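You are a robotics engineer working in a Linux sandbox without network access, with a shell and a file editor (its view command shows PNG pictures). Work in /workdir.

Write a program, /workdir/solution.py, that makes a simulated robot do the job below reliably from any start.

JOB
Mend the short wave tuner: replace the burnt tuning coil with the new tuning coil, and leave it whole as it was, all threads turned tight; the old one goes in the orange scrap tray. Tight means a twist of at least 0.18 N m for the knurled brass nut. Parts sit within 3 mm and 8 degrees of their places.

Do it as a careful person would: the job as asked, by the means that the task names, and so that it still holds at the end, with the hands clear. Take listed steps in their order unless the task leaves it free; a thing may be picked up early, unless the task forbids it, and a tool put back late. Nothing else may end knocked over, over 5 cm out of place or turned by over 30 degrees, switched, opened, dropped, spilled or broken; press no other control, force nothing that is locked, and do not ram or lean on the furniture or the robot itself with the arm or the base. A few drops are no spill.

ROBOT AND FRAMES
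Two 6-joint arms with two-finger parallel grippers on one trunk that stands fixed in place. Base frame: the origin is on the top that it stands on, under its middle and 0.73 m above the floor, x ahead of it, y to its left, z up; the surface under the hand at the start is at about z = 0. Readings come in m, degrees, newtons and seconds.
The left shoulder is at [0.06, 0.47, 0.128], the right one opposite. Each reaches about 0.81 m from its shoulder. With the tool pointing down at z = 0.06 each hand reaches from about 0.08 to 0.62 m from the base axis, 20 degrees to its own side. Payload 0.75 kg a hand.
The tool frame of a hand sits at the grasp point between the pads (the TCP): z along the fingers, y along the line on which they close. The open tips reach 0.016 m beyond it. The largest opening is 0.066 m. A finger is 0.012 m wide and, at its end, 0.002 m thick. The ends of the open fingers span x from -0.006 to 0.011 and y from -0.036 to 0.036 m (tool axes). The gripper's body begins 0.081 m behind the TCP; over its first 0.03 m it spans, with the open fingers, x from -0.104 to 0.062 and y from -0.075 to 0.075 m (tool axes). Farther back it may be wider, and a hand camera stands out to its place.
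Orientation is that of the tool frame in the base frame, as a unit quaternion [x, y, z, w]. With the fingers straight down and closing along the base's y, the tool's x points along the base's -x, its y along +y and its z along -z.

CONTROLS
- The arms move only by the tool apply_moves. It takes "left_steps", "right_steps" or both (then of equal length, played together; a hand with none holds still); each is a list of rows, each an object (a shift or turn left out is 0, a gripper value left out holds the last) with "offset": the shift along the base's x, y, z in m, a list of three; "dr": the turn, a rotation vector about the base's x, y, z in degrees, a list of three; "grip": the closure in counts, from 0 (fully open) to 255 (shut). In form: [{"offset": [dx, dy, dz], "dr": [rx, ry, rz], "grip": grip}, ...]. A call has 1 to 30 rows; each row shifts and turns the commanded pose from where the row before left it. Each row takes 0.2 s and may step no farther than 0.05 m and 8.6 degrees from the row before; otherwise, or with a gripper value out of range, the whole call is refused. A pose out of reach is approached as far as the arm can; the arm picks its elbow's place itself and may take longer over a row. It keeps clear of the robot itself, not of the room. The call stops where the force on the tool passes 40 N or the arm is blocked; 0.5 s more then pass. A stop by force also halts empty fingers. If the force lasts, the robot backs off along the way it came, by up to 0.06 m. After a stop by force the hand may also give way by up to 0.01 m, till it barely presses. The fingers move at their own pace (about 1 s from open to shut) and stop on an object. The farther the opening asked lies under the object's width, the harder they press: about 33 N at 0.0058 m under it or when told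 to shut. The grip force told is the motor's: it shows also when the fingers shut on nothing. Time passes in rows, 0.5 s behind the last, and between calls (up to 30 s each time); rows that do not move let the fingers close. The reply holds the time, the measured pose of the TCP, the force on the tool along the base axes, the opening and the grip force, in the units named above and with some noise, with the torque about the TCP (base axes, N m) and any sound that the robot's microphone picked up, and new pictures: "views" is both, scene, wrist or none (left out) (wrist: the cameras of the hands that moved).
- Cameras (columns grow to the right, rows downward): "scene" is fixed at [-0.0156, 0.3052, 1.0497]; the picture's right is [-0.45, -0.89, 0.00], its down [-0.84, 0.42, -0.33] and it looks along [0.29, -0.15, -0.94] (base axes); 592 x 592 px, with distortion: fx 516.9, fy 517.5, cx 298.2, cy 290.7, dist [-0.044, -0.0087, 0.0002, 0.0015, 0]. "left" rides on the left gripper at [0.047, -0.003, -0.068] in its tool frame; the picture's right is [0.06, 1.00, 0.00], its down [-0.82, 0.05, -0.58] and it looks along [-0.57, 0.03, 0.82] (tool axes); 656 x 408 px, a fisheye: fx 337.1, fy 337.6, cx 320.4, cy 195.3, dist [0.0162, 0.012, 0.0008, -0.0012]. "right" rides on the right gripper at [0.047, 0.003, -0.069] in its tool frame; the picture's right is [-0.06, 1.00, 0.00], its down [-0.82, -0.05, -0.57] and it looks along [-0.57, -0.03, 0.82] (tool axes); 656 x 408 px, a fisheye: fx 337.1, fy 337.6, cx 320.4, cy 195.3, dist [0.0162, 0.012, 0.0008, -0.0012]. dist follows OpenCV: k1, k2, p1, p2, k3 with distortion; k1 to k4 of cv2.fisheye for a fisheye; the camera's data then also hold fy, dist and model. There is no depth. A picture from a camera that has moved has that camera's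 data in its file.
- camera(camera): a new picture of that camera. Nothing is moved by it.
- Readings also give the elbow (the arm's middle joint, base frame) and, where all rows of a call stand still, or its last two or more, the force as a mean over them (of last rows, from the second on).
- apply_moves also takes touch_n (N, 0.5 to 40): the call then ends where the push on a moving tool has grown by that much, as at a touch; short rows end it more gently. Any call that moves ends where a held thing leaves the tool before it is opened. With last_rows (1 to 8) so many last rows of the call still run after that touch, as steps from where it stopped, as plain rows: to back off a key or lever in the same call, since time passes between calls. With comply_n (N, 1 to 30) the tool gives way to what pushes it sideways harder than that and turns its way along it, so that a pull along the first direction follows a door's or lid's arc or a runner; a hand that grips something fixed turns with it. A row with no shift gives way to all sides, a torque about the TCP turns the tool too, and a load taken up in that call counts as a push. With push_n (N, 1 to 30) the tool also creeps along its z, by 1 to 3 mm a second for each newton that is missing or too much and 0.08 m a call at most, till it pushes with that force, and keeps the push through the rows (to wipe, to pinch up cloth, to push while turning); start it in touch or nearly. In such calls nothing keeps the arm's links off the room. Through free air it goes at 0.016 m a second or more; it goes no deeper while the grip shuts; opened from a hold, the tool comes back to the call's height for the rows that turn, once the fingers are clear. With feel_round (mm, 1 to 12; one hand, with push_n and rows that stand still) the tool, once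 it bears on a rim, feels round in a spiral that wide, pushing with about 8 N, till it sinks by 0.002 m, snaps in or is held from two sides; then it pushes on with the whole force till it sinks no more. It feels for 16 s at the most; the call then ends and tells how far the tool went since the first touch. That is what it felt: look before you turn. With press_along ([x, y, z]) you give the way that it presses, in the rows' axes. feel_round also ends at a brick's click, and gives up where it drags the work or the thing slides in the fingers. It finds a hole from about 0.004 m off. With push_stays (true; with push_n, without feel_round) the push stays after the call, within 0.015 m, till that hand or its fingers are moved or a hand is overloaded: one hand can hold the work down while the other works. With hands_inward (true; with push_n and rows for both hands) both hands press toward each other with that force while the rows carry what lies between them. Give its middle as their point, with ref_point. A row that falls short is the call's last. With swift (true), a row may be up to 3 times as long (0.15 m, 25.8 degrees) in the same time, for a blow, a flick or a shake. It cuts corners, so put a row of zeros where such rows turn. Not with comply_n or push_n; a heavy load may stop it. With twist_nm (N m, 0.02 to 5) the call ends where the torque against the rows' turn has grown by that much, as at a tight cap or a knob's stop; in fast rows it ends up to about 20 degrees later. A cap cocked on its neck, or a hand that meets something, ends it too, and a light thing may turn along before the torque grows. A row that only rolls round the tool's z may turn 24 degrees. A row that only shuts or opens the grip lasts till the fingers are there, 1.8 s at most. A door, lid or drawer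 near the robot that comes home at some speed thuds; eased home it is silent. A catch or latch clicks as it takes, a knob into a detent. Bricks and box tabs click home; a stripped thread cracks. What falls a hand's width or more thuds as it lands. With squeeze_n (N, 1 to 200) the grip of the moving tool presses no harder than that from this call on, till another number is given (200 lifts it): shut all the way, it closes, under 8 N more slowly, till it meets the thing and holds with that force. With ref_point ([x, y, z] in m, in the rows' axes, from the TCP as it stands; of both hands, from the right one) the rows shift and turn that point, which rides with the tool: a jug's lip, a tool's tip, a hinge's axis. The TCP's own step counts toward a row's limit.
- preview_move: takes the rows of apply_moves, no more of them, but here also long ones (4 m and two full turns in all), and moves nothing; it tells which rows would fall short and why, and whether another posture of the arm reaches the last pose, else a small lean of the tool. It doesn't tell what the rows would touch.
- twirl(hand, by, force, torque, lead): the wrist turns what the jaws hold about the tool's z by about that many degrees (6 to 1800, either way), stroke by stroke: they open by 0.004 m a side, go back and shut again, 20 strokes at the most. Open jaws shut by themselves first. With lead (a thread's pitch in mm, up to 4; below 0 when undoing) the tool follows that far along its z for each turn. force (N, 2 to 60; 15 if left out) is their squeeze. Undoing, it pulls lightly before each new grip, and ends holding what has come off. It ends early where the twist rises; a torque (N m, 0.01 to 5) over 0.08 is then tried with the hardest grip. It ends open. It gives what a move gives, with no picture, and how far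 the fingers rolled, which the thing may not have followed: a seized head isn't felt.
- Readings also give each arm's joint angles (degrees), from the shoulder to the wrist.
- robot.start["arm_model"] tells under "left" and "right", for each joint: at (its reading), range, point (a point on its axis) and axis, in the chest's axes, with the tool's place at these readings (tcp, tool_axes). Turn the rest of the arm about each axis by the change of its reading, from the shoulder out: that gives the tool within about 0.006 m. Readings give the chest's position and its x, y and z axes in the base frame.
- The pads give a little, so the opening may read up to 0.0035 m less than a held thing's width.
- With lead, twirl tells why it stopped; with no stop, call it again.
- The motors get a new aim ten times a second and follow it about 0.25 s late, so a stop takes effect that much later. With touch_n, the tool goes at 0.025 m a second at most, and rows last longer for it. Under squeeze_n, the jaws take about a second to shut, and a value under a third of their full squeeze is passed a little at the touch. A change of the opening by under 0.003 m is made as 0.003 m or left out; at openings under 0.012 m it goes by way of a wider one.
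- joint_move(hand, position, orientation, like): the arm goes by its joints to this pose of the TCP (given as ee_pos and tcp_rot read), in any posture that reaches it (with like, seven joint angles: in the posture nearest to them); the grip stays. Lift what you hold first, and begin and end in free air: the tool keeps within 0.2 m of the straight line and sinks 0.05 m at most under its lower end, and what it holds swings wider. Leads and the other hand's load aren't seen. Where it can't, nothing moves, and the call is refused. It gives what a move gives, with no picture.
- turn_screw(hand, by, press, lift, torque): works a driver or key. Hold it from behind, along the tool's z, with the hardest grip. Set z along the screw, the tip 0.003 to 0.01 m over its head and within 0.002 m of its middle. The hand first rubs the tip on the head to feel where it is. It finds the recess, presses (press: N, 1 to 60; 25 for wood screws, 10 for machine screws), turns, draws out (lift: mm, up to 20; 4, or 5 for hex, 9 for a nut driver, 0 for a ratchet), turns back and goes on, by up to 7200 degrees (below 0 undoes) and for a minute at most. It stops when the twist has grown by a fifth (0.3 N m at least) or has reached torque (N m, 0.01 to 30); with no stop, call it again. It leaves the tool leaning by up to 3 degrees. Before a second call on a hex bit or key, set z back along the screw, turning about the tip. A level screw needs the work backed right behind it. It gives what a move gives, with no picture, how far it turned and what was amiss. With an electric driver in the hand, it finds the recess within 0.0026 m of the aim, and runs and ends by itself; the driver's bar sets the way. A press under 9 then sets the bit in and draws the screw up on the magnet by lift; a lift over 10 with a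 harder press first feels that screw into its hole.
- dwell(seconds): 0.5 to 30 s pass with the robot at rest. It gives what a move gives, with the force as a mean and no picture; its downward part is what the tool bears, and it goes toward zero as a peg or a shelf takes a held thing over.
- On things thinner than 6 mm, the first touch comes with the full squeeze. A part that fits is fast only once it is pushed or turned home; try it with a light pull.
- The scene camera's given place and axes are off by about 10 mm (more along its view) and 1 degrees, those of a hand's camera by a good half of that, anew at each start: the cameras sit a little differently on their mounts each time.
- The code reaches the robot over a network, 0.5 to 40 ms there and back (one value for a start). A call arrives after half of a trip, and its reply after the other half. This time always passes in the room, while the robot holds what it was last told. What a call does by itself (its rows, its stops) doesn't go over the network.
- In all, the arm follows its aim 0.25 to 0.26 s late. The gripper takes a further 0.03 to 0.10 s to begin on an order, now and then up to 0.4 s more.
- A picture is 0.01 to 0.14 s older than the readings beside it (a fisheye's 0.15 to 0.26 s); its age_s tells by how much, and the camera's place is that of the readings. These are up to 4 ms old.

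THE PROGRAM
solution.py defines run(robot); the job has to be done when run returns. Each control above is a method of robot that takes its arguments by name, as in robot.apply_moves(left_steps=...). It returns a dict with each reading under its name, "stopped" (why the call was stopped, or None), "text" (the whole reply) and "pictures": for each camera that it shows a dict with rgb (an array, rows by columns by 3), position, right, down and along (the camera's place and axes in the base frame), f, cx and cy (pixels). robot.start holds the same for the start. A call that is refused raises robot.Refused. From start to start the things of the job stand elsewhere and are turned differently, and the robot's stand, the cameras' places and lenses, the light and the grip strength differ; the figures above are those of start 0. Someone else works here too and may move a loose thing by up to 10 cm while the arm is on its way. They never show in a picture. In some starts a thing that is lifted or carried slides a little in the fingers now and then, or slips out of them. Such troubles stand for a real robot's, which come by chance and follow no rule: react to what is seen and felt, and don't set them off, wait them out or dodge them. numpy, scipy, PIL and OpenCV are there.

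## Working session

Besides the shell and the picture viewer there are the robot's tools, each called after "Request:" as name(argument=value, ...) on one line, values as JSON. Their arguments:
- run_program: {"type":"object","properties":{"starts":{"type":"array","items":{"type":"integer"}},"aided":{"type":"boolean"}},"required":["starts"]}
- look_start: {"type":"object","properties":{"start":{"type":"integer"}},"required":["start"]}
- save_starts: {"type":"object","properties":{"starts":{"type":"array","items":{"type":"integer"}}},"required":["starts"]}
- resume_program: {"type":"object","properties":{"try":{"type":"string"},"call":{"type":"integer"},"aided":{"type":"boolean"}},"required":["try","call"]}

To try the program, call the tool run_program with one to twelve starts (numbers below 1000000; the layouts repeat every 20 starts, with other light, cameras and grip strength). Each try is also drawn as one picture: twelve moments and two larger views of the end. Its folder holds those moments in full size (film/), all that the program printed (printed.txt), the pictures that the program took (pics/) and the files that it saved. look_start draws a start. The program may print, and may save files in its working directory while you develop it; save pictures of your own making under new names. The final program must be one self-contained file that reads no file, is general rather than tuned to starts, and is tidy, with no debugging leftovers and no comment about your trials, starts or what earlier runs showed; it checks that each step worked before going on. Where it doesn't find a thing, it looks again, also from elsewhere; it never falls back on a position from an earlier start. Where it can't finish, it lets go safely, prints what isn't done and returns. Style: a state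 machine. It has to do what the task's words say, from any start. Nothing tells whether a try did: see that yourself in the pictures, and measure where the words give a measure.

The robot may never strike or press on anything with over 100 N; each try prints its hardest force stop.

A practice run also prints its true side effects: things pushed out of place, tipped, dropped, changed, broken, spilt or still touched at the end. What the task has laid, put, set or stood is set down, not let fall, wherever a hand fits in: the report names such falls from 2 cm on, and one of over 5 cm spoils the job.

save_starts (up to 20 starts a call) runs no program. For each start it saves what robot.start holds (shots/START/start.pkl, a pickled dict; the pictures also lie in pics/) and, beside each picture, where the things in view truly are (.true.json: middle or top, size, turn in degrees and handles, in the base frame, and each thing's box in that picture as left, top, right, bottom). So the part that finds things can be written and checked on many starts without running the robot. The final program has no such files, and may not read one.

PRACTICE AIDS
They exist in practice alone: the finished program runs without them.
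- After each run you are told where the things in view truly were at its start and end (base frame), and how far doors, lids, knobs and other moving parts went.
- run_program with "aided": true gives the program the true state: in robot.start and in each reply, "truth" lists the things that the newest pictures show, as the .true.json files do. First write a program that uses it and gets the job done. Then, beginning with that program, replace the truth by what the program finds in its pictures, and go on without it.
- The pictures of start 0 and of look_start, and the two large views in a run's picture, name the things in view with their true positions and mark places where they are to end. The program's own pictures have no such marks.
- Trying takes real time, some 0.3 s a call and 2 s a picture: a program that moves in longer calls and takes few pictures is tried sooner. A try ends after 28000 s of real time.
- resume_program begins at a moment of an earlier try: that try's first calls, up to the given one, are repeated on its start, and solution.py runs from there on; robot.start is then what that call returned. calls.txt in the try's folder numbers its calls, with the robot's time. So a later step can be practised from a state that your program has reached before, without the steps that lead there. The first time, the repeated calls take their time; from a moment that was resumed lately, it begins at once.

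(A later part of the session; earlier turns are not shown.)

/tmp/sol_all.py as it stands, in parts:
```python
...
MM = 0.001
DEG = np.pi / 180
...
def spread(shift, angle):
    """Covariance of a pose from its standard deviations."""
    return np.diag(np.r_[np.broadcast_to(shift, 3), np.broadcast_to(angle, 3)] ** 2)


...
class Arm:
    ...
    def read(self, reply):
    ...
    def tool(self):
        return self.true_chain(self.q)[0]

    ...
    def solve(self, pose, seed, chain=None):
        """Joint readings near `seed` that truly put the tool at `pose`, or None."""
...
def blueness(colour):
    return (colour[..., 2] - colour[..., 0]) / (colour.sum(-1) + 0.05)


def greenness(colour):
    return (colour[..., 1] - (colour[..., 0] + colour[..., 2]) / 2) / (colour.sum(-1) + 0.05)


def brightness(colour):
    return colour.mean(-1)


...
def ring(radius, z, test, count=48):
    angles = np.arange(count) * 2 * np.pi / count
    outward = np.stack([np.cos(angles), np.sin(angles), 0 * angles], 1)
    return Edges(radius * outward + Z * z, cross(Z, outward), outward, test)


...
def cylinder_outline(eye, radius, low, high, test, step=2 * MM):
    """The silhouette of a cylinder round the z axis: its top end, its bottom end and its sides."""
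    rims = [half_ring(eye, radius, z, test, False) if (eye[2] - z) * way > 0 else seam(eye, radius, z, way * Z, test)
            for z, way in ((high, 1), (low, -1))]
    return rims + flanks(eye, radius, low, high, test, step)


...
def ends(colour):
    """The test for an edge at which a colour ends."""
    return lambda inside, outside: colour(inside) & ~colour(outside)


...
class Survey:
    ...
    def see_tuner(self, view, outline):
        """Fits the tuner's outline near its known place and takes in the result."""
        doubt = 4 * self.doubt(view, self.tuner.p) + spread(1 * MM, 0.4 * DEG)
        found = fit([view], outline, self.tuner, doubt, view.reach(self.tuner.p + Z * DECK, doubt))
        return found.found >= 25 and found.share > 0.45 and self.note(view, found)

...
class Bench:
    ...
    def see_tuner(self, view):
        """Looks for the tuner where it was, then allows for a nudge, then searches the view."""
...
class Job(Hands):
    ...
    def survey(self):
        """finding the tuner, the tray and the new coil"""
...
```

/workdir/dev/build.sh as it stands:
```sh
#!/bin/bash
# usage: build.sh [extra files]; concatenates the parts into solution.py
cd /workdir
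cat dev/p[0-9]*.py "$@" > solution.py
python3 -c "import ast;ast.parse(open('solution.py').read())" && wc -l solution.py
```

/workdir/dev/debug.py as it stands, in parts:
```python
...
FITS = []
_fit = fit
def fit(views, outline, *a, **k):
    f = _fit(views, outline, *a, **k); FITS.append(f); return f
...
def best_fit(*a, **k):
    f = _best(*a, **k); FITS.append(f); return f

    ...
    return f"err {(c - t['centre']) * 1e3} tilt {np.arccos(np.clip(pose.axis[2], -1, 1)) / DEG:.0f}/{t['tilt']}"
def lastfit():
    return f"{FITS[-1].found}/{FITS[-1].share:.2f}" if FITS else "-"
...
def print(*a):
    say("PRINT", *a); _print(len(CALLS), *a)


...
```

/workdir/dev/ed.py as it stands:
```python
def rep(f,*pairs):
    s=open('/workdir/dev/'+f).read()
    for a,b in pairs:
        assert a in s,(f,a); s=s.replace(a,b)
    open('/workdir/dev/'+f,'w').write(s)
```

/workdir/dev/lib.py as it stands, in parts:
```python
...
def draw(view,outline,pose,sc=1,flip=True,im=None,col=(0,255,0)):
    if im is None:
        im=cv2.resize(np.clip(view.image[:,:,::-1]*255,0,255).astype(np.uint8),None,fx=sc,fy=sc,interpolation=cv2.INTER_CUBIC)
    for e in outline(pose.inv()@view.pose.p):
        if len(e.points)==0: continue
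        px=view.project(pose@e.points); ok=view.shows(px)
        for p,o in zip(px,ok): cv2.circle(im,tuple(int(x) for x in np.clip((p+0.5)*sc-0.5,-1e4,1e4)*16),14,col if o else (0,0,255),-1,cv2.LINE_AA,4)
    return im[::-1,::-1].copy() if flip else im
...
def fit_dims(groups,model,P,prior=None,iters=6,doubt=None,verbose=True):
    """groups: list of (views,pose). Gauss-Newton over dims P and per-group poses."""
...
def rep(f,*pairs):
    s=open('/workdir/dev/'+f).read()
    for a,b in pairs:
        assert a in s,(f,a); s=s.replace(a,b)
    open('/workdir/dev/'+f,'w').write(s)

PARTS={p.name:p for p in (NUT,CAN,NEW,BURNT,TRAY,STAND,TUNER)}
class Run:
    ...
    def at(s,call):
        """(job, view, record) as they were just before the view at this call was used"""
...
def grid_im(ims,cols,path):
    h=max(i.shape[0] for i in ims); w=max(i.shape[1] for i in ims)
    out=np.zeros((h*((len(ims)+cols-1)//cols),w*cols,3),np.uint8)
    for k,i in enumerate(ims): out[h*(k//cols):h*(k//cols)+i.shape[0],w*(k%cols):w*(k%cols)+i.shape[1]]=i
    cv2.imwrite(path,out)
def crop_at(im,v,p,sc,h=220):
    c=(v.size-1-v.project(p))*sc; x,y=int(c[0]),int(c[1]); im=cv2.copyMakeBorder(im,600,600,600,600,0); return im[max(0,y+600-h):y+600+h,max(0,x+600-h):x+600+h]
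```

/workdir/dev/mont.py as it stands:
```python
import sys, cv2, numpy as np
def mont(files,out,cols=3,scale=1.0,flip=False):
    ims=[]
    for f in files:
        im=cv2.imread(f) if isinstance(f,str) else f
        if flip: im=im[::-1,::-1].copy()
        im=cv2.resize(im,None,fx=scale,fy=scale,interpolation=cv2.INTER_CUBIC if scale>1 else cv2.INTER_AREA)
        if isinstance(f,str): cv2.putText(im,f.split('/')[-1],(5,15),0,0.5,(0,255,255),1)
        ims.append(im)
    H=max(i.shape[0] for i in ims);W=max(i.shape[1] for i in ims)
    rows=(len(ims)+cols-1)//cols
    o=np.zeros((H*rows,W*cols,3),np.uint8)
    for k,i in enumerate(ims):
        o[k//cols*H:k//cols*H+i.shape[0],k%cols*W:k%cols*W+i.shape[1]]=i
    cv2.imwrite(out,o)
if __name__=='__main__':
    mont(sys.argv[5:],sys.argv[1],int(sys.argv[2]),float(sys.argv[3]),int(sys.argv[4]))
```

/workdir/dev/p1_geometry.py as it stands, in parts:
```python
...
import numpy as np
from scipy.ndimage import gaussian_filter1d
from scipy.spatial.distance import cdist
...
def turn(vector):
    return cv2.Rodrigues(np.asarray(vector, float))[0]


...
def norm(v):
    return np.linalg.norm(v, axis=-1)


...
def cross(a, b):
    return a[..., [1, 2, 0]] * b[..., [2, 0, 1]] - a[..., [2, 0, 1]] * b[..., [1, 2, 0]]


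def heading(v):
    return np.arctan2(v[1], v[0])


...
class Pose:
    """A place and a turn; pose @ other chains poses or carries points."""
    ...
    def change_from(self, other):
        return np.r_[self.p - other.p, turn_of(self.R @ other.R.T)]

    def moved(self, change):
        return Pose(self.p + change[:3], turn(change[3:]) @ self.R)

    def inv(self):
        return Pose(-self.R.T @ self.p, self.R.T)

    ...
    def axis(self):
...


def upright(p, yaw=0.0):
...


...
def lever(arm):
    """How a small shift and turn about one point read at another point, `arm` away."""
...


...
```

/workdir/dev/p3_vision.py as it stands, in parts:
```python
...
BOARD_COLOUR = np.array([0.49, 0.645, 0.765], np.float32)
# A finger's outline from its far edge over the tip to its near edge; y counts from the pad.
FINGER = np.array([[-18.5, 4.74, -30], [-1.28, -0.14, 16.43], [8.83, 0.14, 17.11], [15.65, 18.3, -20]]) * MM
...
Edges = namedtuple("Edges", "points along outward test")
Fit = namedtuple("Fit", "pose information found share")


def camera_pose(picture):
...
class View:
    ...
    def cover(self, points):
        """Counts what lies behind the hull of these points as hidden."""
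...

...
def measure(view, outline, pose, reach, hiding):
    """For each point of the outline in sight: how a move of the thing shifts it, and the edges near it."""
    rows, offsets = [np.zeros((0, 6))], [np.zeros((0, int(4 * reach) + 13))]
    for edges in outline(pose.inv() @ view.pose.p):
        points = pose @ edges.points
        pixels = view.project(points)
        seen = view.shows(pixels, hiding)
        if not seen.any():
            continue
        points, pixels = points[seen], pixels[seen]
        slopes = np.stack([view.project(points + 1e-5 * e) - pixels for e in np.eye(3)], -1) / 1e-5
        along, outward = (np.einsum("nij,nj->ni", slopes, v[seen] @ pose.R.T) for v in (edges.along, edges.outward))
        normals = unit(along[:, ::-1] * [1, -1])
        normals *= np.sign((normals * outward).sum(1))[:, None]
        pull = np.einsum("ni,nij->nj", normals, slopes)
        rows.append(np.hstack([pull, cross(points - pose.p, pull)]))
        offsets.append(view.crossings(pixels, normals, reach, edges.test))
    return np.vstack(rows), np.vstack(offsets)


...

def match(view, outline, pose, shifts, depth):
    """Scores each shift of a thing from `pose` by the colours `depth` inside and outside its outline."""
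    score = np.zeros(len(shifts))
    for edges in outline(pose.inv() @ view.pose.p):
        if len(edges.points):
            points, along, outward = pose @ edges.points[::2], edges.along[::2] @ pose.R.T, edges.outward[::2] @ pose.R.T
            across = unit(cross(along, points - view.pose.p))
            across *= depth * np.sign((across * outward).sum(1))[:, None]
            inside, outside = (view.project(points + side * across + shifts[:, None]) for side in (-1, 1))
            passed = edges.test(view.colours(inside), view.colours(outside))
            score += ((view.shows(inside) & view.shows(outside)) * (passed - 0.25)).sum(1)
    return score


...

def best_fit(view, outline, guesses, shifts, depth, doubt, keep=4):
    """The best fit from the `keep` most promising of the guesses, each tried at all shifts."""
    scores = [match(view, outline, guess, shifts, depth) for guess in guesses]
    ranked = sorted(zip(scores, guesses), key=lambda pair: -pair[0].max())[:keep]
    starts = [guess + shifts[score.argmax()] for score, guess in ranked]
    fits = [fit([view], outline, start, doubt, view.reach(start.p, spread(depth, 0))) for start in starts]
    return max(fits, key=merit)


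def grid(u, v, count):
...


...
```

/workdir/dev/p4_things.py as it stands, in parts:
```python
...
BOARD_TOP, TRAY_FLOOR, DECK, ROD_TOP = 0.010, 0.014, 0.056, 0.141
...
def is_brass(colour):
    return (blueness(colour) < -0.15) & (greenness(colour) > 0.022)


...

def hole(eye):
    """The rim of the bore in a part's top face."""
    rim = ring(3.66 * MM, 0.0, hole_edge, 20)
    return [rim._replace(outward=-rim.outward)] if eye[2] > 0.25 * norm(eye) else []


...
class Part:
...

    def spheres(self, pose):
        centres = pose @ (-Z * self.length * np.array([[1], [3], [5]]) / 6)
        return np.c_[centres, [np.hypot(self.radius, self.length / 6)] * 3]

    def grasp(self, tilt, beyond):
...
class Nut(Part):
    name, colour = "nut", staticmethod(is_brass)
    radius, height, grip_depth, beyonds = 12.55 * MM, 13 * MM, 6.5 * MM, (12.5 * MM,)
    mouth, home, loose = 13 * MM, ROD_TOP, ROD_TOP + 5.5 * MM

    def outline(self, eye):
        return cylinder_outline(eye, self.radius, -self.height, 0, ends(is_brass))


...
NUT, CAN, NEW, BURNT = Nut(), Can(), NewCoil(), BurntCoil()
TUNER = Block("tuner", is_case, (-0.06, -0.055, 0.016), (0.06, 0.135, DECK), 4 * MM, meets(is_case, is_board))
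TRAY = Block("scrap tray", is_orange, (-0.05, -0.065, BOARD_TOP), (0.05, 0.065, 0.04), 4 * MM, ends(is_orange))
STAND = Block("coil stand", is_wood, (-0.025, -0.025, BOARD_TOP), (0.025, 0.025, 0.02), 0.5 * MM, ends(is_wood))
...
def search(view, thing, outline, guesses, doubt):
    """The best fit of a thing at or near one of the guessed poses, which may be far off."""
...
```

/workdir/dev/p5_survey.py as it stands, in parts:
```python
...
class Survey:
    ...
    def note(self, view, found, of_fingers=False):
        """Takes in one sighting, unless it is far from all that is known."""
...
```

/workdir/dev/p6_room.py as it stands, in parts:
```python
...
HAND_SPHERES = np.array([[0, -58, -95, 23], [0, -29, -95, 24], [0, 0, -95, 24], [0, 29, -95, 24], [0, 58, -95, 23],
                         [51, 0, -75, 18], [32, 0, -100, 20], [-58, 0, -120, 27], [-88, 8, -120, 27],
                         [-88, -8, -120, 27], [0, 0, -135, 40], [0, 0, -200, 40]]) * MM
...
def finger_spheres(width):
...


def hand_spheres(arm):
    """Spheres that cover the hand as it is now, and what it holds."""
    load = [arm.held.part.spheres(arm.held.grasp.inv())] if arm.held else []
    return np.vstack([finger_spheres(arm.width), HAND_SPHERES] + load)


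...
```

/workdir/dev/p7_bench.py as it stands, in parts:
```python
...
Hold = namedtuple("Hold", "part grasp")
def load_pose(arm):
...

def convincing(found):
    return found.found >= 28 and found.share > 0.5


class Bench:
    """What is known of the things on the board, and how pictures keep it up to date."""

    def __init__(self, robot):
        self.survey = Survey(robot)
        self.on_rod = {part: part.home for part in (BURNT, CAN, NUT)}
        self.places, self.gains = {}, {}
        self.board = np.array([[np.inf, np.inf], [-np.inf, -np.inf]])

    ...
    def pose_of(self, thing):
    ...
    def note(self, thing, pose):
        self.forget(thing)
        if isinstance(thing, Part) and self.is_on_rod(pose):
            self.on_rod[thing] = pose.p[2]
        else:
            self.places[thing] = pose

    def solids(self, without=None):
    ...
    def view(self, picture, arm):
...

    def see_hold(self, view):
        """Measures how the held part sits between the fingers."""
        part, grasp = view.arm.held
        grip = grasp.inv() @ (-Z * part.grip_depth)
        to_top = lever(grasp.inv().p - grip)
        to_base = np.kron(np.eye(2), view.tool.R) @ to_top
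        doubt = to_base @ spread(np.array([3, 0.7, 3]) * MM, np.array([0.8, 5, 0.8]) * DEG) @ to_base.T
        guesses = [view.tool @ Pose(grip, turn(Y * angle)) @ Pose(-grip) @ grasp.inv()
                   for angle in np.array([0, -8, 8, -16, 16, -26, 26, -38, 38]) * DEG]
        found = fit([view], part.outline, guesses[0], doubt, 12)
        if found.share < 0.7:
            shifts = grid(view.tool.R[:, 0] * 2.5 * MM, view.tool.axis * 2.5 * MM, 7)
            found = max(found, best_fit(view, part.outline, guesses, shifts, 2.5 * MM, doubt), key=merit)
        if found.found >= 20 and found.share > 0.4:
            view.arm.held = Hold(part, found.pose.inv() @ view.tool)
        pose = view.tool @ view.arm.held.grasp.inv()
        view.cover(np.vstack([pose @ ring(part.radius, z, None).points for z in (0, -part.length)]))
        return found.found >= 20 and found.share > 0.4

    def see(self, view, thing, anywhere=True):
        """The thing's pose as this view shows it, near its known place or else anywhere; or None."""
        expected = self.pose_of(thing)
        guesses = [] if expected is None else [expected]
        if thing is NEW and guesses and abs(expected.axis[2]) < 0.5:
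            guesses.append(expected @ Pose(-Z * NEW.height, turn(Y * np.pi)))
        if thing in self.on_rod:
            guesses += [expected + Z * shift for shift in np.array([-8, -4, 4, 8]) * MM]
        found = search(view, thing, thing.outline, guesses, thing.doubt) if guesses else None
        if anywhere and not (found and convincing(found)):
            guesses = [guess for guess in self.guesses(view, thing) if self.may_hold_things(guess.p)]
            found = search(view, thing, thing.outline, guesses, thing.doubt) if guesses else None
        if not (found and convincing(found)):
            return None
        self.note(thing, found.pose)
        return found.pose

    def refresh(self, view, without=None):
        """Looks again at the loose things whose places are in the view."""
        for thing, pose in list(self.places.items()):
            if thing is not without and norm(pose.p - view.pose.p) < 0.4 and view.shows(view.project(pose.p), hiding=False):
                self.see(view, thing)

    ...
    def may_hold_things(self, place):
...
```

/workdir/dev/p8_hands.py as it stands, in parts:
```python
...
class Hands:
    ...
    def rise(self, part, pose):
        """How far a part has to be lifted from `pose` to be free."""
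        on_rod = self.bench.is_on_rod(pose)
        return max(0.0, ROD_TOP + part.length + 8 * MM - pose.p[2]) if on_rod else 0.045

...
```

View /tmp/a.png

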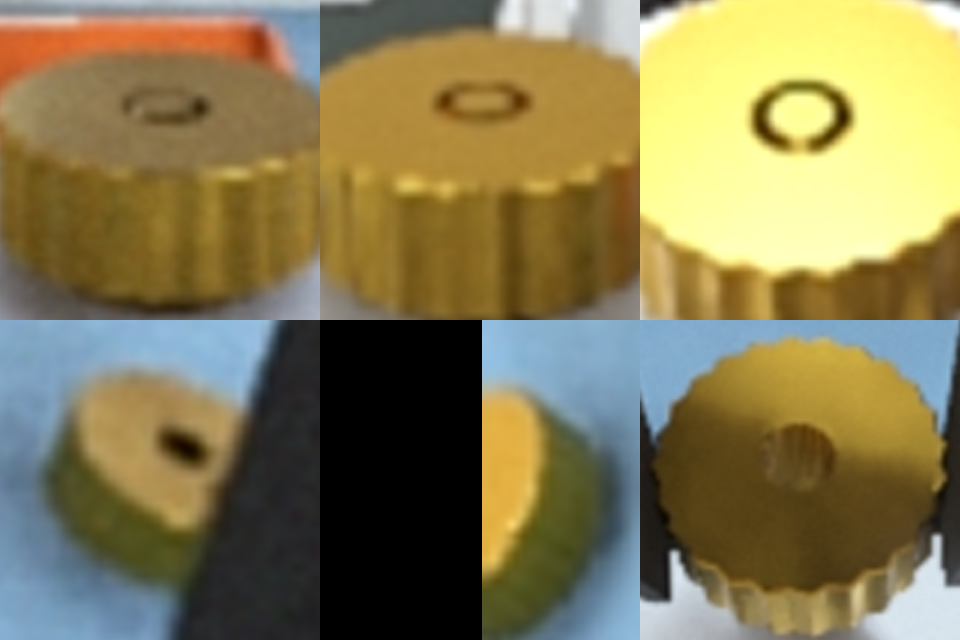

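```bash
cd /workdir; cat > dev/t_a.py <<'EOF'
from lib import *
groups=[]
def is_brass(c): return (blueness(c)<-0.08)&(greenness(c)>0.022)
for run,cs in (('015_start2',(7,10,17,20,31,35,39,14)),('015_start0',(7,10,17,20,30,34))):
    r=Run(run)
    for c in cs:
        job,v,rec=r.at(c); b=job.bench
        b.survey.covariance*=0.01; b.see_tuner(v)
        groups.append(([v],b.tuner+Z*0.141))
def model(P):
    def o(eye):
        rim=ring(P[2],0.0,lambda i,o:is_brass(i)&(brightness(o)<0.85*brightness(i)),20)
        return cylinder_outline(eye,P[0],-P[1],0,ends(is_brass))+[rim._replace(outward=-rim.outward)]
    return o
for tz in (1.0,0.3):
    P,poses=fit_dims(groups,model,np.array([12.3,10,3])*MM,doubt=spread([.1*MM*5,.1*MM*5,tz*MM*.2],0.1*DEG),iters=6)
print([np.round((p.p-g[1].p)*1e3,1) for p,g in zip(poses,groups)])
ims=[crop_at(draw(g[0][0],model(P),p,4),g[0][0],p@(-Z*.004),4,160) for g,p in zip(groups,poses)][:12]
grid_im(ims,4,'/tmp/a.png')
EOF
cd dev && python3 t_a.py
```

```text
[12.57  9.9   3.21] 0.75 0.57
[12.61  9.82  3.22] 0.88 0.28
[12.62  9.79  3.22] 0.89 0.29
[12.62  9.77  3.22] 0.88 0.29
[12.62  9.76  3.22] 0.88 0.29
[12.61  9.75  3.22] 0.88 0.29
[12.57  9.92  3.21] 0.75 0.57
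[12.62  9.83  3.22] 0.87 0.29
[12.62  9.8   3.22] 0.88 0.3
[12.62  9.78  3.22] 0.88 0.3
[12.62  9.77  3.22] 0.88 0.3
[12.62  9.76  3.22] 0.88 0.29
[array([ 0.1, -0. , -0. ]), array([ 0.1, -0.5,  0. ]), array([0., 0., 0.]), array([0.2, 0.1, 0. ]), array([ 0.1,  0.1, -0. ]), array([-0. ,  0.1,  0. ]), array([-0.1,  0.1,  0. ]), array([ 0.1,  0. , -0. ]), array([ 0.1, -0.1, -0. ]), array([ 0.2, -0.2,  0. ]), array([0.1, 0.2, 0. ]), array([0.2, 0.2, 0. ]), array([ 0., -0.,  0.]), array([ 0.1, -0.1,  0. ])]
```

```bash
cd /workdir/dev; cat > /tmp/e.py <<'EOF'
from ed import rep
rep('p3_vision.py',
('''        rows.append(np.hstack([pull, cross(points - pose.p, pull)]))''','''        rows.append(np.c_[pull, cross(points - pose.p, pull), np.ones(len(pull))])'''),
('''    rows, offsets = [np.zeros((0, 6))], [np''','''    rows, offsets = [np.zeros((0, 7))], [np'''),
('''    """For each point of the outline in sight: how a move of the thing shifts it, and the edges near it."""''',
 '''    """For each outline point in sight: how a move or a swelling shifts it, and the edges near it."""'''),
)
s=open('p3_vision.py').read()
a=s.index('def fit(views'); b=s.index('def match(')
s=s[:a]+'''def fit(view, outline, guess, doubt, reach, hiding=True):
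    """The pose near `guess` (covariance `doubt`) at which an outline lies on the picture's edges.

    Blur and glare make things look a little larger or smaller; that swelling is fitted too.
    """
    pose, swelling, prior = guess, 0.0, block_diag(np.linalg.inv(doubt), SWELLING ** -2)
    for reach in [r for r in (48, 32, 20, 12, 7, 4) if r <= reach] + [3, 3]:
        rows, offsets = measure(view, outline, pose, reach, hiding)
        change, noise = np.r_[np.zeros(6), swelling], max(0.6, reach / 6)
        for scale in np.geomspace(reach * 0.7, max(0.8, reach / 5), 6):
            misses = offsets - (rows @ change)[:, None]
            misses = np.clip(misses[np.arange(len(rows)), np.abs(misses).argmin(1)], -1e3, 1e3)
            weights = 1 / (1 + (misses / scale) ** 2) ** 2 / noise ** 2
            information = rows.T @ (rows * weights[:, None])
            change += np.linalg.solve(information + prior,
                                      rows.T @ (weights * misses) - prior @ (np.r_[pose.change_from(guess), 0] + change))
        pose, swelling = pose.moved(change[:6]), change[6]
    found = int((np.abs(misses) < 1.2).sum())
    lost = np.outer(information[6, :6], information[6, :6]) / (information + prior)[6, 6]
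    return Fit(pose, information[:6, :6] - lost, found, found / max(len(rows), 1))


'''+s[b:]
s=s.replace('fit([view], ','fit(view, ').replace('''# A finger's outline from''','''SWELLING = 0.4  # pixels
# A finger's outline from''')
open('p3_vision.py','w').write(s)
for f in ('p5_survey.py','p7_bench.py'):
    t=open(f).read().replace('fit([view], ','fit(view, '); open(f,'w').write(t)
rep('p1_geometry.py',('from scipy.ndimage','from scipy.linalg import block_diag\nfrom scipy.ndimage'))
rep('p4_things.py',
('(blueness(colour) < -0.15) & (greenness(colour) > 0.022)','(blueness(colour) < -0.08) & (greenness(colour) > 0.022)'),
('''def hole(eye):
    """The rim of the bore in a part's top face."""
    rim = ring(3.66 * MM, 0.0, hole_edge, 20)''','''def thread_edge(inside, outside):
    return is_brass(inside) & (norm(inside - outside) > 0.07)


def hole(eye, radius=3.66 * MM, test=hole_edge):
    """The rim of the bore in a part's top face."""
    rim = ring(radius, 0.0, test, 20)'''),
('''12.55 * MM, 13 * MM, 6.5 * MM, (12.5 * MM,)''','''12.6 * MM, 13 * MM, 5 * MM, (12 * MM,)'''),
('''        return cylinder_outline(eye, self.radius, -self.height, 0, ends(is_brass))''',
 '''        return cylinder_outline(eye, self.radius, -9.8 * MM, 0, ends(is_brass)) + hole(eye, 3.2 * MM, thread_edge)'''),
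('''    def spheres(self, pose):
        centres = pose @ (-Z * self.length * np.array([[1], [3], [5]]) / 6)
        return np.c_[centres, [np.hypot(self.radius, self.length / 6)] * 3]
''','''    def surface(self, pose):
        """Points all over the part."""
        depths = np.linspace(0, self.length, 2 + int(self.length / 0.02))
        return pose @ np.vstack([ring(r, -depth, None, count).points for depth in depths
                                 for r, count in ((self.radius, 16), (self.radius / 2, 4))])
'''))
rep('p6_room.py',
('''    load = [arm.held.part.spheres(arm.held.grasp.inv())] if arm.held else []
    return np.vstack([finger_spheres(arm.width), HAND_SPHERES] + load)''',
'''    load = arm.held.part.surface(arm.held.grasp.inv()) if arm.held else np.zeros((0, 3))
    return np.vstack([finger_spheres(arm.width), HAND_SPHERES, np.c_[load, np.zeros(len(load))]])'''))
rep('p8_hands.py',('ROD_TOP + part.length + 8 * MM - pose.p[2]','ROD_TOP + part.length + 15 * MM - pose.p[2]'))
s=open('p7_bench.py').read()
a=s.index('    def see_hold('); b=s.index('    def refresh(')
s=s[:a]+'''    def see_hold(self, view):
        """Measures how the held part sits between the fingers, in which it may have slid or swung."""
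        part, grasp = view.arm.held
        grip = grasp.inv() @ (-Z * part.grip_depth)
        to_base = np.kron(np.eye(2), view.tool.R) @ lever(grasp.inv().p - grip)
        doubt = to_base @ spread(np.array([2, 0.7, 2]) * MM, np.array([0.8, 4, 0.8]) * DEG) @ to_base.T
        found = fit(view, part.outline, load_pose(view.arm), doubt, 12)
        if found.share < 0.7:
            guesses = [view.tool @ Pose(grip, turn(Y * angle)) @ Pose(-grip) @ grasp.inv()
                       for angle in np.arange(-56, 57, 8) * DEG]
            shifts = grid(view.tool.R[:, 0] * 2.5 * MM, view.tool.axis * 2.5 * MM, int(part.length / (8 * MM)) + 2)
            found = likelier(found, best_fit(view, part.outline, guesses, shifts, 2.5 * MM, doubt))
        if plausible(found):
            view.arm.held = Hold(part, found.pose.inv() @ view.tool)
        view.cover(part.surface(load_pose(view.arm)))
        return plausible(found)

    def fit_on_rod(self, view, part):
        doubt = self.survey.doubt(view, self.pose_of(part).p) + spread([0.4 * MM, 0.4 * MM, 3 * MM], 1 * DEG)
        heights = np.arange(part.home, ROD_TOP + part.mouth + 2 * MM, 2 * MM)
        return best_fit(view, part.outline, [self.tuner + Z * z for z in heights], np.zeros((1, 3)), 2 * MM, doubt, 3)

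    def fit_in_place(self, view, thing):
        pose = self.places[thing]
        found = fit(view, thing.outline, pose, thing.doubt, view.reach(pose.p, spread(2 * MM, 0)))
        if found.share > 0.7:
            return found
        guesses = [pose, pose @ Pose(-Z * NEW.height, turn(Y * np.pi))] if thing is NEW else [pose]
        return likelier(found, search(view, thing, thing.outline, guesses, thing.doubt))

    def see(self, view, thing):
        """The thing's pose as this view shows it, near its known place or else anywhere; or None."""
        found = (self.fit_on_rod(view, thing) if thing in self.on_rod
                 else self.fit_in_place(view, thing) if thing in self.places else NO_FIT)
        if not convincing(found):
            guesses = [guess for guess in self.guesses(view, thing) if self.may_hold_things(guess.p)]
            other = search(view, thing, thing.outline, guesses, thing.doubt) if guesses else NO_FIT
            found = likelier(found, other) if convincing(other) else found
        if not plausible(found):
            return None
        self.note(thing, found.pose)
        return found.pose

'''+s[b:]
s=s.replace('''def convincing(found):
    return found.found >= 28 and found.share > 0.5
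''','''def convincing(found):
    return found.found >= 28 and found.share > 0.5


def plausible(found):
    return found.found >= 22 and found.share > 0.4


def likelier(expected, other):
    """The fit at the expected place, unless the other is clearly better."""
    return other if other.share > expected.share + 0.1 and other.found > expected.found else expected
''')
s=s.replace('''            self.on_rod[thing] = pose.p[2]
        else:
            self.places[thing] = pose
''','''            self.on_rod[thing] = max(pose.p[2], thing.home)
        elif isinstance(thing, Part):
            self.places[thing] = pose + Z * max(0, BOARD_TOP - thing.surface(pose)[:, 2].min())
        else:
            self.places[thing] = upright(pose.p * [1, 1, 0], heading(pose.R[:, 0]))
''')
open('p7_bench.py','w').write(s)
rep('p3_vision.py',('''Fit = namedtuple("Fit", "pose information found share")
''','''Fit = namedtuple("Fit", "pose information found share")
NO_FIT = Fit(None, None, 0, 0.0)
'''))
rep('debug.py',('''def lastfit():''','''_pl = plausible
def plausible(f): FITS.append(f); return _pl(f)
def lastfit():'''))
EOF
cp /tmp/e.py e_tmp.py; python3 e_tmp.py; rm e_tmp.py
cat > t_replay.py <<'EOF'
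"""re-run see/see_hold on saved views, compare with truth (relative to tuner error)"""
from lib import *
import sys,re,time
TRUE={NUT:"knurled brass nut",CAN:"screening can",NEW:"new tuning coil",BURNT:"burnt tuning coil",TRAY:"orange scrap tray",TUNER:"tuner case",STAND:""}
L=[]; _pl=plausible
def plausible(f): L.append(f); return _pl(f)
def err(rec,thing,pose):
    t=[t for t in rec['truth'] or [] if t['name']==TRUE[thing] and 'centre' in t]
    if not t or pose is None: return ''
    t=t[0]; c=pose@(-Z*thing.length/2) if isinstance(thing,Part) else pose@np.array([0,0.04*(thing is TUNER),t['centre'][2]])
    return f"{np.round((c-t['centre'])*1e3,1)} tilt {np.arccos(np.clip(pose.axis[2],-1,1))/DEG:.0f}/{t['tilt']}"
run=sys.argv[1]; r=Run(run); lo,hi=(int(x) for x in sys.argv[2:4]) if len(sys.argv)>2 else (0,9999)
todo={}
for l in open(f'/workdir/runs/{run}/log.txt'):
    m=re.match(r' *(\d+) +(tuner|hold|see (?:nut|can|new coil|burnt coil|scrap tray))',l)
    if m and lo<=int(m[1])<=hi and int(m[1])>0: todo.setdefault(int(m[1]),[]).append(m[2])
for c,what in todo.items():
    job,v,rec=r.at(c); b=job.bench; b.survey.covariance*=0.02; b.board=np.array([[.2,-.5],[.53,.5]])
    for w in what:
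        t0=time.process_time()
        if w=='tuner': b.see_tuner(v); continue
        if w=='hold': p=v.arm.held.part; ok=b.see_hold(v); print(c,'hold',p.name,ok,L[-1].found,round(L[-1].share,2),err(rec,p,load_pose(v.arm)),round(time.process_time()-t0,1))
        else:
            t=PARTS[w[4:]]; p=b.see(v,t); print(c,w,'rod' if t in b.on_rod else '',L[-1].found,round(L[-1].share,2),None if p is None else (err(rec,t,p),round(p.p[2]*1e3,1)),round(time.process_time()-t0,1))
EOF
python3 t_replay.py 015_start2 28 332; python3 t_replay.py 015_start0 28 35
```

```text
Traceback (most recent call last):
  File "/workdir/dev/t_replay.py", line 24, in <module>
    t=PARTS[w[4:]]; p=b.see(v,t); print(c,w,'rod' if t in b.on_rod else '',L[-1].found,round(L[-1].share,2),None if p is None else (err(rec,t,p),round(p.p[2]*1e3,1)),round(time.process_time()-t0,1))
                                                                           ~^^^^
IndexError: list index out of range
Traceback (most recent call last):
  File "/workdir/dev/t_replay.py", line 24, in <module>
    t=PARTS[w[4:]]; p=b.see(v,t); print(c,w,'rod' if t in b.on_rod else '',L[-1].found,round(L[-1].share,2),None if p is None else (err(rec,t,p),round(p.p[2]*1e3,1)),round(time.process_time()-t0,1))
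                                                                           ~^^^^
IndexError: list index out of range
```

```bash
cd /workdir/dev; sed -i 's/^def plausible(f): L.append(f); return _pl(f)/def plausible(f): L.append(f); return _pl(f)\nimport lib; lib.plausible=plausible/' t_replay.py; python3 t_replay.py 015_start2 28 332; python3 t_replay.py 015_start0 28 35
```

```text
31 see nut rod 67 0.93 ('[-2.4 -5.   0.8] tilt 1/0', np.float64(141.3)) 0.0
35 see nut rod 66 0.9 ('[-2.6 -4.7  1. ] tilt 1/0', np.float64(141.5)) 0.0
39 see nut rod 59 0.82 ('[-2.2 -4.9  1. ] tilt 1/0', np.float64(141.5)) 0.1
105 hold nut True 48 0.86 [-2.1 -4.1  0.4] tilt 2/2 0.0
108 hold nut True 45 0.8 [-2.6 -4.3  0.1] tilt 4/5 0.0
108 see new coil  0 0.0 None 0.2
111 hold nut True 43 0.73 [-2.9 -3.9  0.7] tilt 18/19 0.0
111 see new coil  71 0.46 ('[-0.5  0.4 -0.4] tilt 91/90', np.float64(25.1)) 0.2
119 see can rod 78 0.61 ('[-2.9 -3.6  0.9] tilt 0/0', np.float64(128.9)) 0.0
122 see can rod 78 0.63 ('[-1.4 -4.7  1. ] tilt 0/0', np.float64(129.0)) 0.1
133 hold can True 56 0.58 [-2.1 -4.9  1.6] tilt 0/0 0.2
136 hold can False 35 0.35 [-17.3 -16.3  -3.9] tilt 0/50 0.2
139 hold can True 36 0.54 [ 13.3 -12.5  -5.4] tilt 4/38 0.2
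139 see scrap tray  19 0.47 None 0.2
139 see nut  36 0.49 ('[-5.5 -2.2 -2.5] tilt 1/0', np.float64(21.0)) 0.2
142 hold can True 42 0.64 [ 0.2 -0.2  0.3] tilt 3/7 0.2
142 see scrap tray  4 0.44 None 0.0
149 see burnt coil rod 78 0.8 ('[-1.  -3.6 -1.6] tilt 1/0', np.float64(116.4)) 0.1
162 see burnt coil rod 64 0.67 ('[-1.8 -4.5 -0.7] tilt 3/0', np.float64(117.2)) 0.1
174 hold burnt coil True 28 0.47 [-2.1 -1.3  0.7] tilt 13/1 0.2
184 see burnt coil rod 79 0.81 ('[-2.1 -4.4 -1.1] tilt 2/1', np.float64(124.9)) 0.1
187 see burnt coil rod 79 0.82 ('[-1.4 -4.3 -1.3] tilt 2/1', np.float64(124.7)) 0.1
190 see nut  32 0.86 ('[-4.3  0.5 -3. ] tilt 1/0', np.float64(20.5)) 0.0
190 see can  61 0.46 ('[-1.4 -4.8 -0.1] tilt 1/0', np.float64(81.9)) 0.4
190 see scrap tray  78 0.95 ('[-3.5 -4.8  1.1] tilt 2/0', np.float64(1.1)) 0.0
194 see burnt coil rod 85 0.89 ('[-0.6 -4.7 -0.9] tilt 4/1', np.float64(125.0)) 0.1
201 hold burnt coil True 64 0.89 [-2.3 -3.5  2. ] tilt 4/1 0.0
205 hold burnt coil True 48 0.66 [-3.  -3.7  1. ] tilt 92/93 0.2
205 see scrap tray  36 0.95 ('[-4.  -5.9  1.7] tilt 0/0', np.float64(1.7)) 0.0
209 hold burnt coil True 38 0.51 [-3.9 -5.3  1.2] tilt 88/91 0.2
209 see nut  0 0.0 None 0.1
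209 see can  0 0.0 None 0.3
209 see scrap tray  32 0.94 ('[-3.9 -0.7  1.6] tilt 0/0', np.float64(1.6)) 0.4
212 hold burnt coil True 41 0.58 [-3.7 -8.1  1.5] tilt 89/92 0.2
212 see nut  0 0.0 None 0.1
212 see can  0 0.0 None 0.3
212 see scrap tray  37 1.0 ('[-4.1 -0.6  1.6] tilt 0/0', np.float64(1.6)) 0.0
215 hold burnt coil True 37 0.53 [ -3.3 -11.1   0.9] tilt 91/93 0.2
215 see nut  0 0.0 None 0.1
215 see can  0 0.0 None 0.2
223 see can  70 0.54 ('[-0.9 -4.6 -1.8] tilt 0/0', np.float64(80.2)) 0.0
223 see scrap tray  90 0.91 ('[-3.1 -5.2  0.6] tilt 1/0', np.float64(0.6)) 0.0
223 see burnt coil  69 0.72 ('[-4.8 -6.8  2.4] tilt 89/90', np.float64(32.8)) 0.0
228 see nut  39 1.0 ('[-1.8  2.3 -3.3] tilt 2/0', np.float64(20.2)) 0.0
228 see new coil  121 0.89 ('[-1.7 -0.1 -3.1] tilt 91/90', np.float64(22.6)) 0.0
233 see new coil  91 0.59 ('[-1.2 -5.2  0.6] tilt 89/90', np.float64(26.9)) 0.1
243 hold new coil True 67 0.54 [-0.2 -4.3  0.3] tilt 89/89 0.3
246 hold new coil True 82 0.67 [-1.3 -4.2 -0. ] tilt 1/1 0.3
250 hold new coil True 76 0.62 [-0.7 -3.7 -0.5] tilt 1/1 0.3
261 see new coil rod 77 0.51 ('[-1.6 -6.1  0.4] tilt 1/0', np.float64(126.3)) 0.1
264 see can  88 0.67 ('[ 1.  -6.2 -0.8] tilt 0/0', np.float64(81.2)) 0.0
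264 see new coil rod 80 0.52 ('[-0.4 -5.4 -0.8] tilt 1/0', np.float64(125.2)) 0.2
268 see new coil rod 89 0.6 ('[-0.9 -5.5  1.3] tilt 1/0', np.float64(127.3)) 0.2
278 hold new coil True 46 0.46 [-1.3 -3.5  0.6] tilt 1/0 0.3
293 see new coil rod 73 0.48 ('[-1.3 -4.7  1.1] tilt 1/0', np.float64(119.1)) 0.4
296 see can  88 0.67 ('[ 1.4 -6.  -0.6] tilt 0/0', np.float64(81.4)) 0.0
296 see new coil rod 88 0.57 ('[-0.4 -5.5  0.1] tilt 1/0', np.float64(118.1)) 0.1
299 see can  93 0.73 ('[ 0.2 -6.2 -1. ] tilt 0/0', np.float64(81.0)) 0.0
302 see can  90 0.72 ('[-0.7 -5.9 -0.2] tilt 0/0', np.float64(81.8)) 0.0
309 hold can True 52 0.57 [-1.9 -5.2  1.4] tilt 1/0 0.2
312 hold can True 61 0.64 [-0.  -4.9  1.1] tilt 0/0 0.2
316 hold can True 56 0.58 [-0.  -3.5  0.9] tilt 0/1 0.2
328 see can rod 78 0.61 ('[ 0.3 -4.4  0.7] tilt 0/0', np.float64(128.7)) 0.1
331 see nut  57 0.79 ('[ 0.1 -1.6 -5.1] tilt 1/0', np.float64(18.4)) 0.0
30 see nut rod 72 1.0 ('[-5.8 -0.8  1.3] tilt 1/0', np.float64(141.8)) 0.0
34 see nut rod 72 1.0 ('[-5.5 -0.5  0.9] tilt 1/0', np.float64(141.4)) 0.0
```

```bash
cd /workdir; dev/build.sh dev/x_tight.py dev/debug.py
```

```text
1950 solution.py
```

Request:
run_program(starts=[2,0], aided=true)

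```text
start 2: the program ran to its end; ended at 769 s after 566 calls; force stops 0; side effects: none; picture: runs/016_start2/film.png
truly, at the start (base frame, m): screening can middle [0.345, -0.04, 0.092], turned -90.0 degrees; new tuning coil middle [0.265, 0.208, 0.026], turned 176.0 degrees; knurled brass nut middle [0.345, -0.04, 0.134], turned -90.0 degrees; orange scrap tray top [0.345, -0.28, 0.014], turned -90.0 degrees; tuner case middle [0.345, 0.0, 0.076], turned -90.0 degrees; orange scrap tray middle [0.345, -0.28, 0.025], turned -90.0 degrees; tuner repair board middle [0.365, 0.0, 0.01], turned -90.0 degrees; tuner leaflet middle [0.645, 0.228, 0.133], turned -90.0 degrees; blue antistatic t-shirt middle [0.635, -0.118, 0.049], its own corners (two of the hem, then the upper outer ends) [[0.543, -0.126, 0.01], [0.645, -0.098, 0.007], [0.554, -0.246, 0.017], [0.567, -0.058, 0.006]], the middle of its top edge [0.743, -0.149, 0.01], 12% lying open; washing basket middle [0.643, -0.14, 0.06], turned -90.0 degrees; yellow measuring lead middle [0.462, -0.472, 0.002]
truly, at the end (base frame, m): screening can middle [0.372, -0.048, 0.092], turned -64.0 degrees; new tuning coil middle [0.372, -0.048, 0.088], turned 81.0 degrees; knurled brass nut middle [0.372, -0.048, 0.134], turned 13.0 degrees; burnt tuning coil middle [0.354, -0.278, 0.03], turned 174.0 degrees; orange scrap tray top [0.347, -0.28, 0.014], turned -90.0 degrees; tuner case middle [0.378, -0.008, 0.076], turned -99.0 degrees; tuner repair board middle [0.364, 0.0, 0.01], turned -90.0 degrees; black measuring lead middle [0.461, 0.472, 0.002]; red measuring lead middle [0.461, 0.525, 0.002]; orange scrap tray middle [0.347, -0.28, 0.025], turned -90.0 degrees; blue antistatic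 t-shirt middle [0.635, -0.118, 0.049], its own corners (two of the hem, then the upper outer ends) [[0.543, -0.126, 0.01], [0.645, -0.098, 0.007], [0.554, -0.246, 0.017], [0.567, -0.058, 0.006]], the middle of its top edge [0.743, -0.149, 0.01], 12% lying open; black test plug middle [0.592, 0.458, 0.007], turned -90.0 degrees; washing basket middle [0.643, -0.14, 0.06], turned -90.0 degrees; black test plug middle [0.592, 0.486, 0.007], turned -90.0 degrees; red test plug middle [0.592, 0.511, 0.007], turned -90.0 degrees; red test plug middle [0.592, 0.539, 0.007], turned -90.0 degrees
479 tighten_nut: the nut has left the fingers
488 tighten_nut: the nut is not where it was
499 tighten_nut: the fingers missed the nut
566 tighten_nut: the right hand did not get where it had to go
566 ^^^^^^^^^^^^^^^^^^^^^^^^^^^^^^^^^^^^^^^^^^^^^^^^^^^^^^^^^^^^^^^
  File "solution.py", line 1342, in travel
    raise Trouble(f"the {arm.name} hand did not get where it had to go")
<run_path>.Trouble: the right hand did not get where it had to go

During handling of the above exception, another exception occurred:

Traceback (most recent call last):
  File "solution.py", line 1944, in run
    job.run()
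    ~~~~~~~^^
  File "solution.py", line 1585, in run
    self.recover()
    ~~~~~~~~~~~~^^
  File "solution.py", line 1879, in f
    r = orig(self, *a, **k)
  File "solution.py", line 1604, in recover
    self.robot.go(arm, backed(arm.tool, NUT), free=False)
    ~~~~~~~~~~~~~^^^^^^^^^^^^^^^^^^^^^^^^^^^^^^^^^^^^^^^^
  File "solution.py", line 371, in go
    raise Trouble(f"the {arm.name} hand did not get where it had to go")
<run_path>.Trouble: the right hand did not get where it had to go

calls 566 views 56 cpu 16

start 0: the program ran to its end; ended at 1987 s after 1386 calls; force stops 0; side effects: none; picture: runs/016_start0/film.png
truly, at the start (base frame, m): screening can middle [0.345, 0.06, 0.092], turned -90.0 degrees; new tuning coil middle [0.284, 0.272, 0.026], turned -174.0 degrees; knurled brass nut middle [0.345, 0.06, 0.134], turned -90.0 degrees; orange scrap tray top [0.345, -0.18, 0.014], turned -90.0 degrees; tuner case middle [0.345, 0.1, 0.076], turned -90.0 degrees; orange scrap tray middle [0.345, -0.18, 0.025], turned -90.0 degrees; tuner repair board middle [0.365, 0.1, 0.01], turned -90.0 degrees; tuner leaflet middle [0.645, 0.328, 0.133], turned -90.0 degrees; blue antistatic t-shirt middle [0.635, -0.018, 0.049], its own corners (two of the hem, then the upper outer ends) [[0.543, -0.026, 0.01], [0.645, 0.002, 0.007], [0.554, -0.146, 0.017], [0.567, 0.042, 0.006]], the middle of its top edge [0.743, -0.049, 0.01], 12% lying open; washing basket middle [0.643, -0.04, 0.06], turned -90.0 degrees; yellow measuring lead middle [0.462, -0.372, 0.002]
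truly, at the end (base frame, m): screening can middle [0.341, 0.044, 0.092], turned 96.0 degrees; knurled brass nut middle [0.341, 0.044, 0.134], turned 118.0 degrees; burnt tuning coil middle [0.339, -0.192, 0.03], turned 180.0 degrees; orange scrap tray top [0.341, -0.194, 0.014], turned -90.0 degrees; blue measuring lead middle [0.461, -0.425, 0.002]; yellow measuring lead middle [0.462, -0.372, 0.002]; orange scrap tray middle [0.341, -0.194, 0.025], turned -90.0 degrees; black measuring lead middle [0.461, 0.572, 0.002]; red measuring lead middle [0.461, 0.625, 0.002]; tuner case middle [0.341, 0.084, 0.076], turned -91.0 degrees; blue test plug middle [0.592, -0.411, 0.007], turned -90.0 degrees; yellow test plug middle [0.592, -0.386, 0.007], turned -90.0 degrees; blue test plug middle [0.592, -0.439, 0.007], turned -90.0 degrees; yellow test plug middle [0.592, -0.358, 0.007], turned -90.0 degrees; tuner repair board middle [0.361, 0.086, 0.01], turned -90.0 degrees; tuner leaflet middle [0.645, 0.328, 0.133], turned -90.0 degrees
calls 1386 views 143 cpu 57
```

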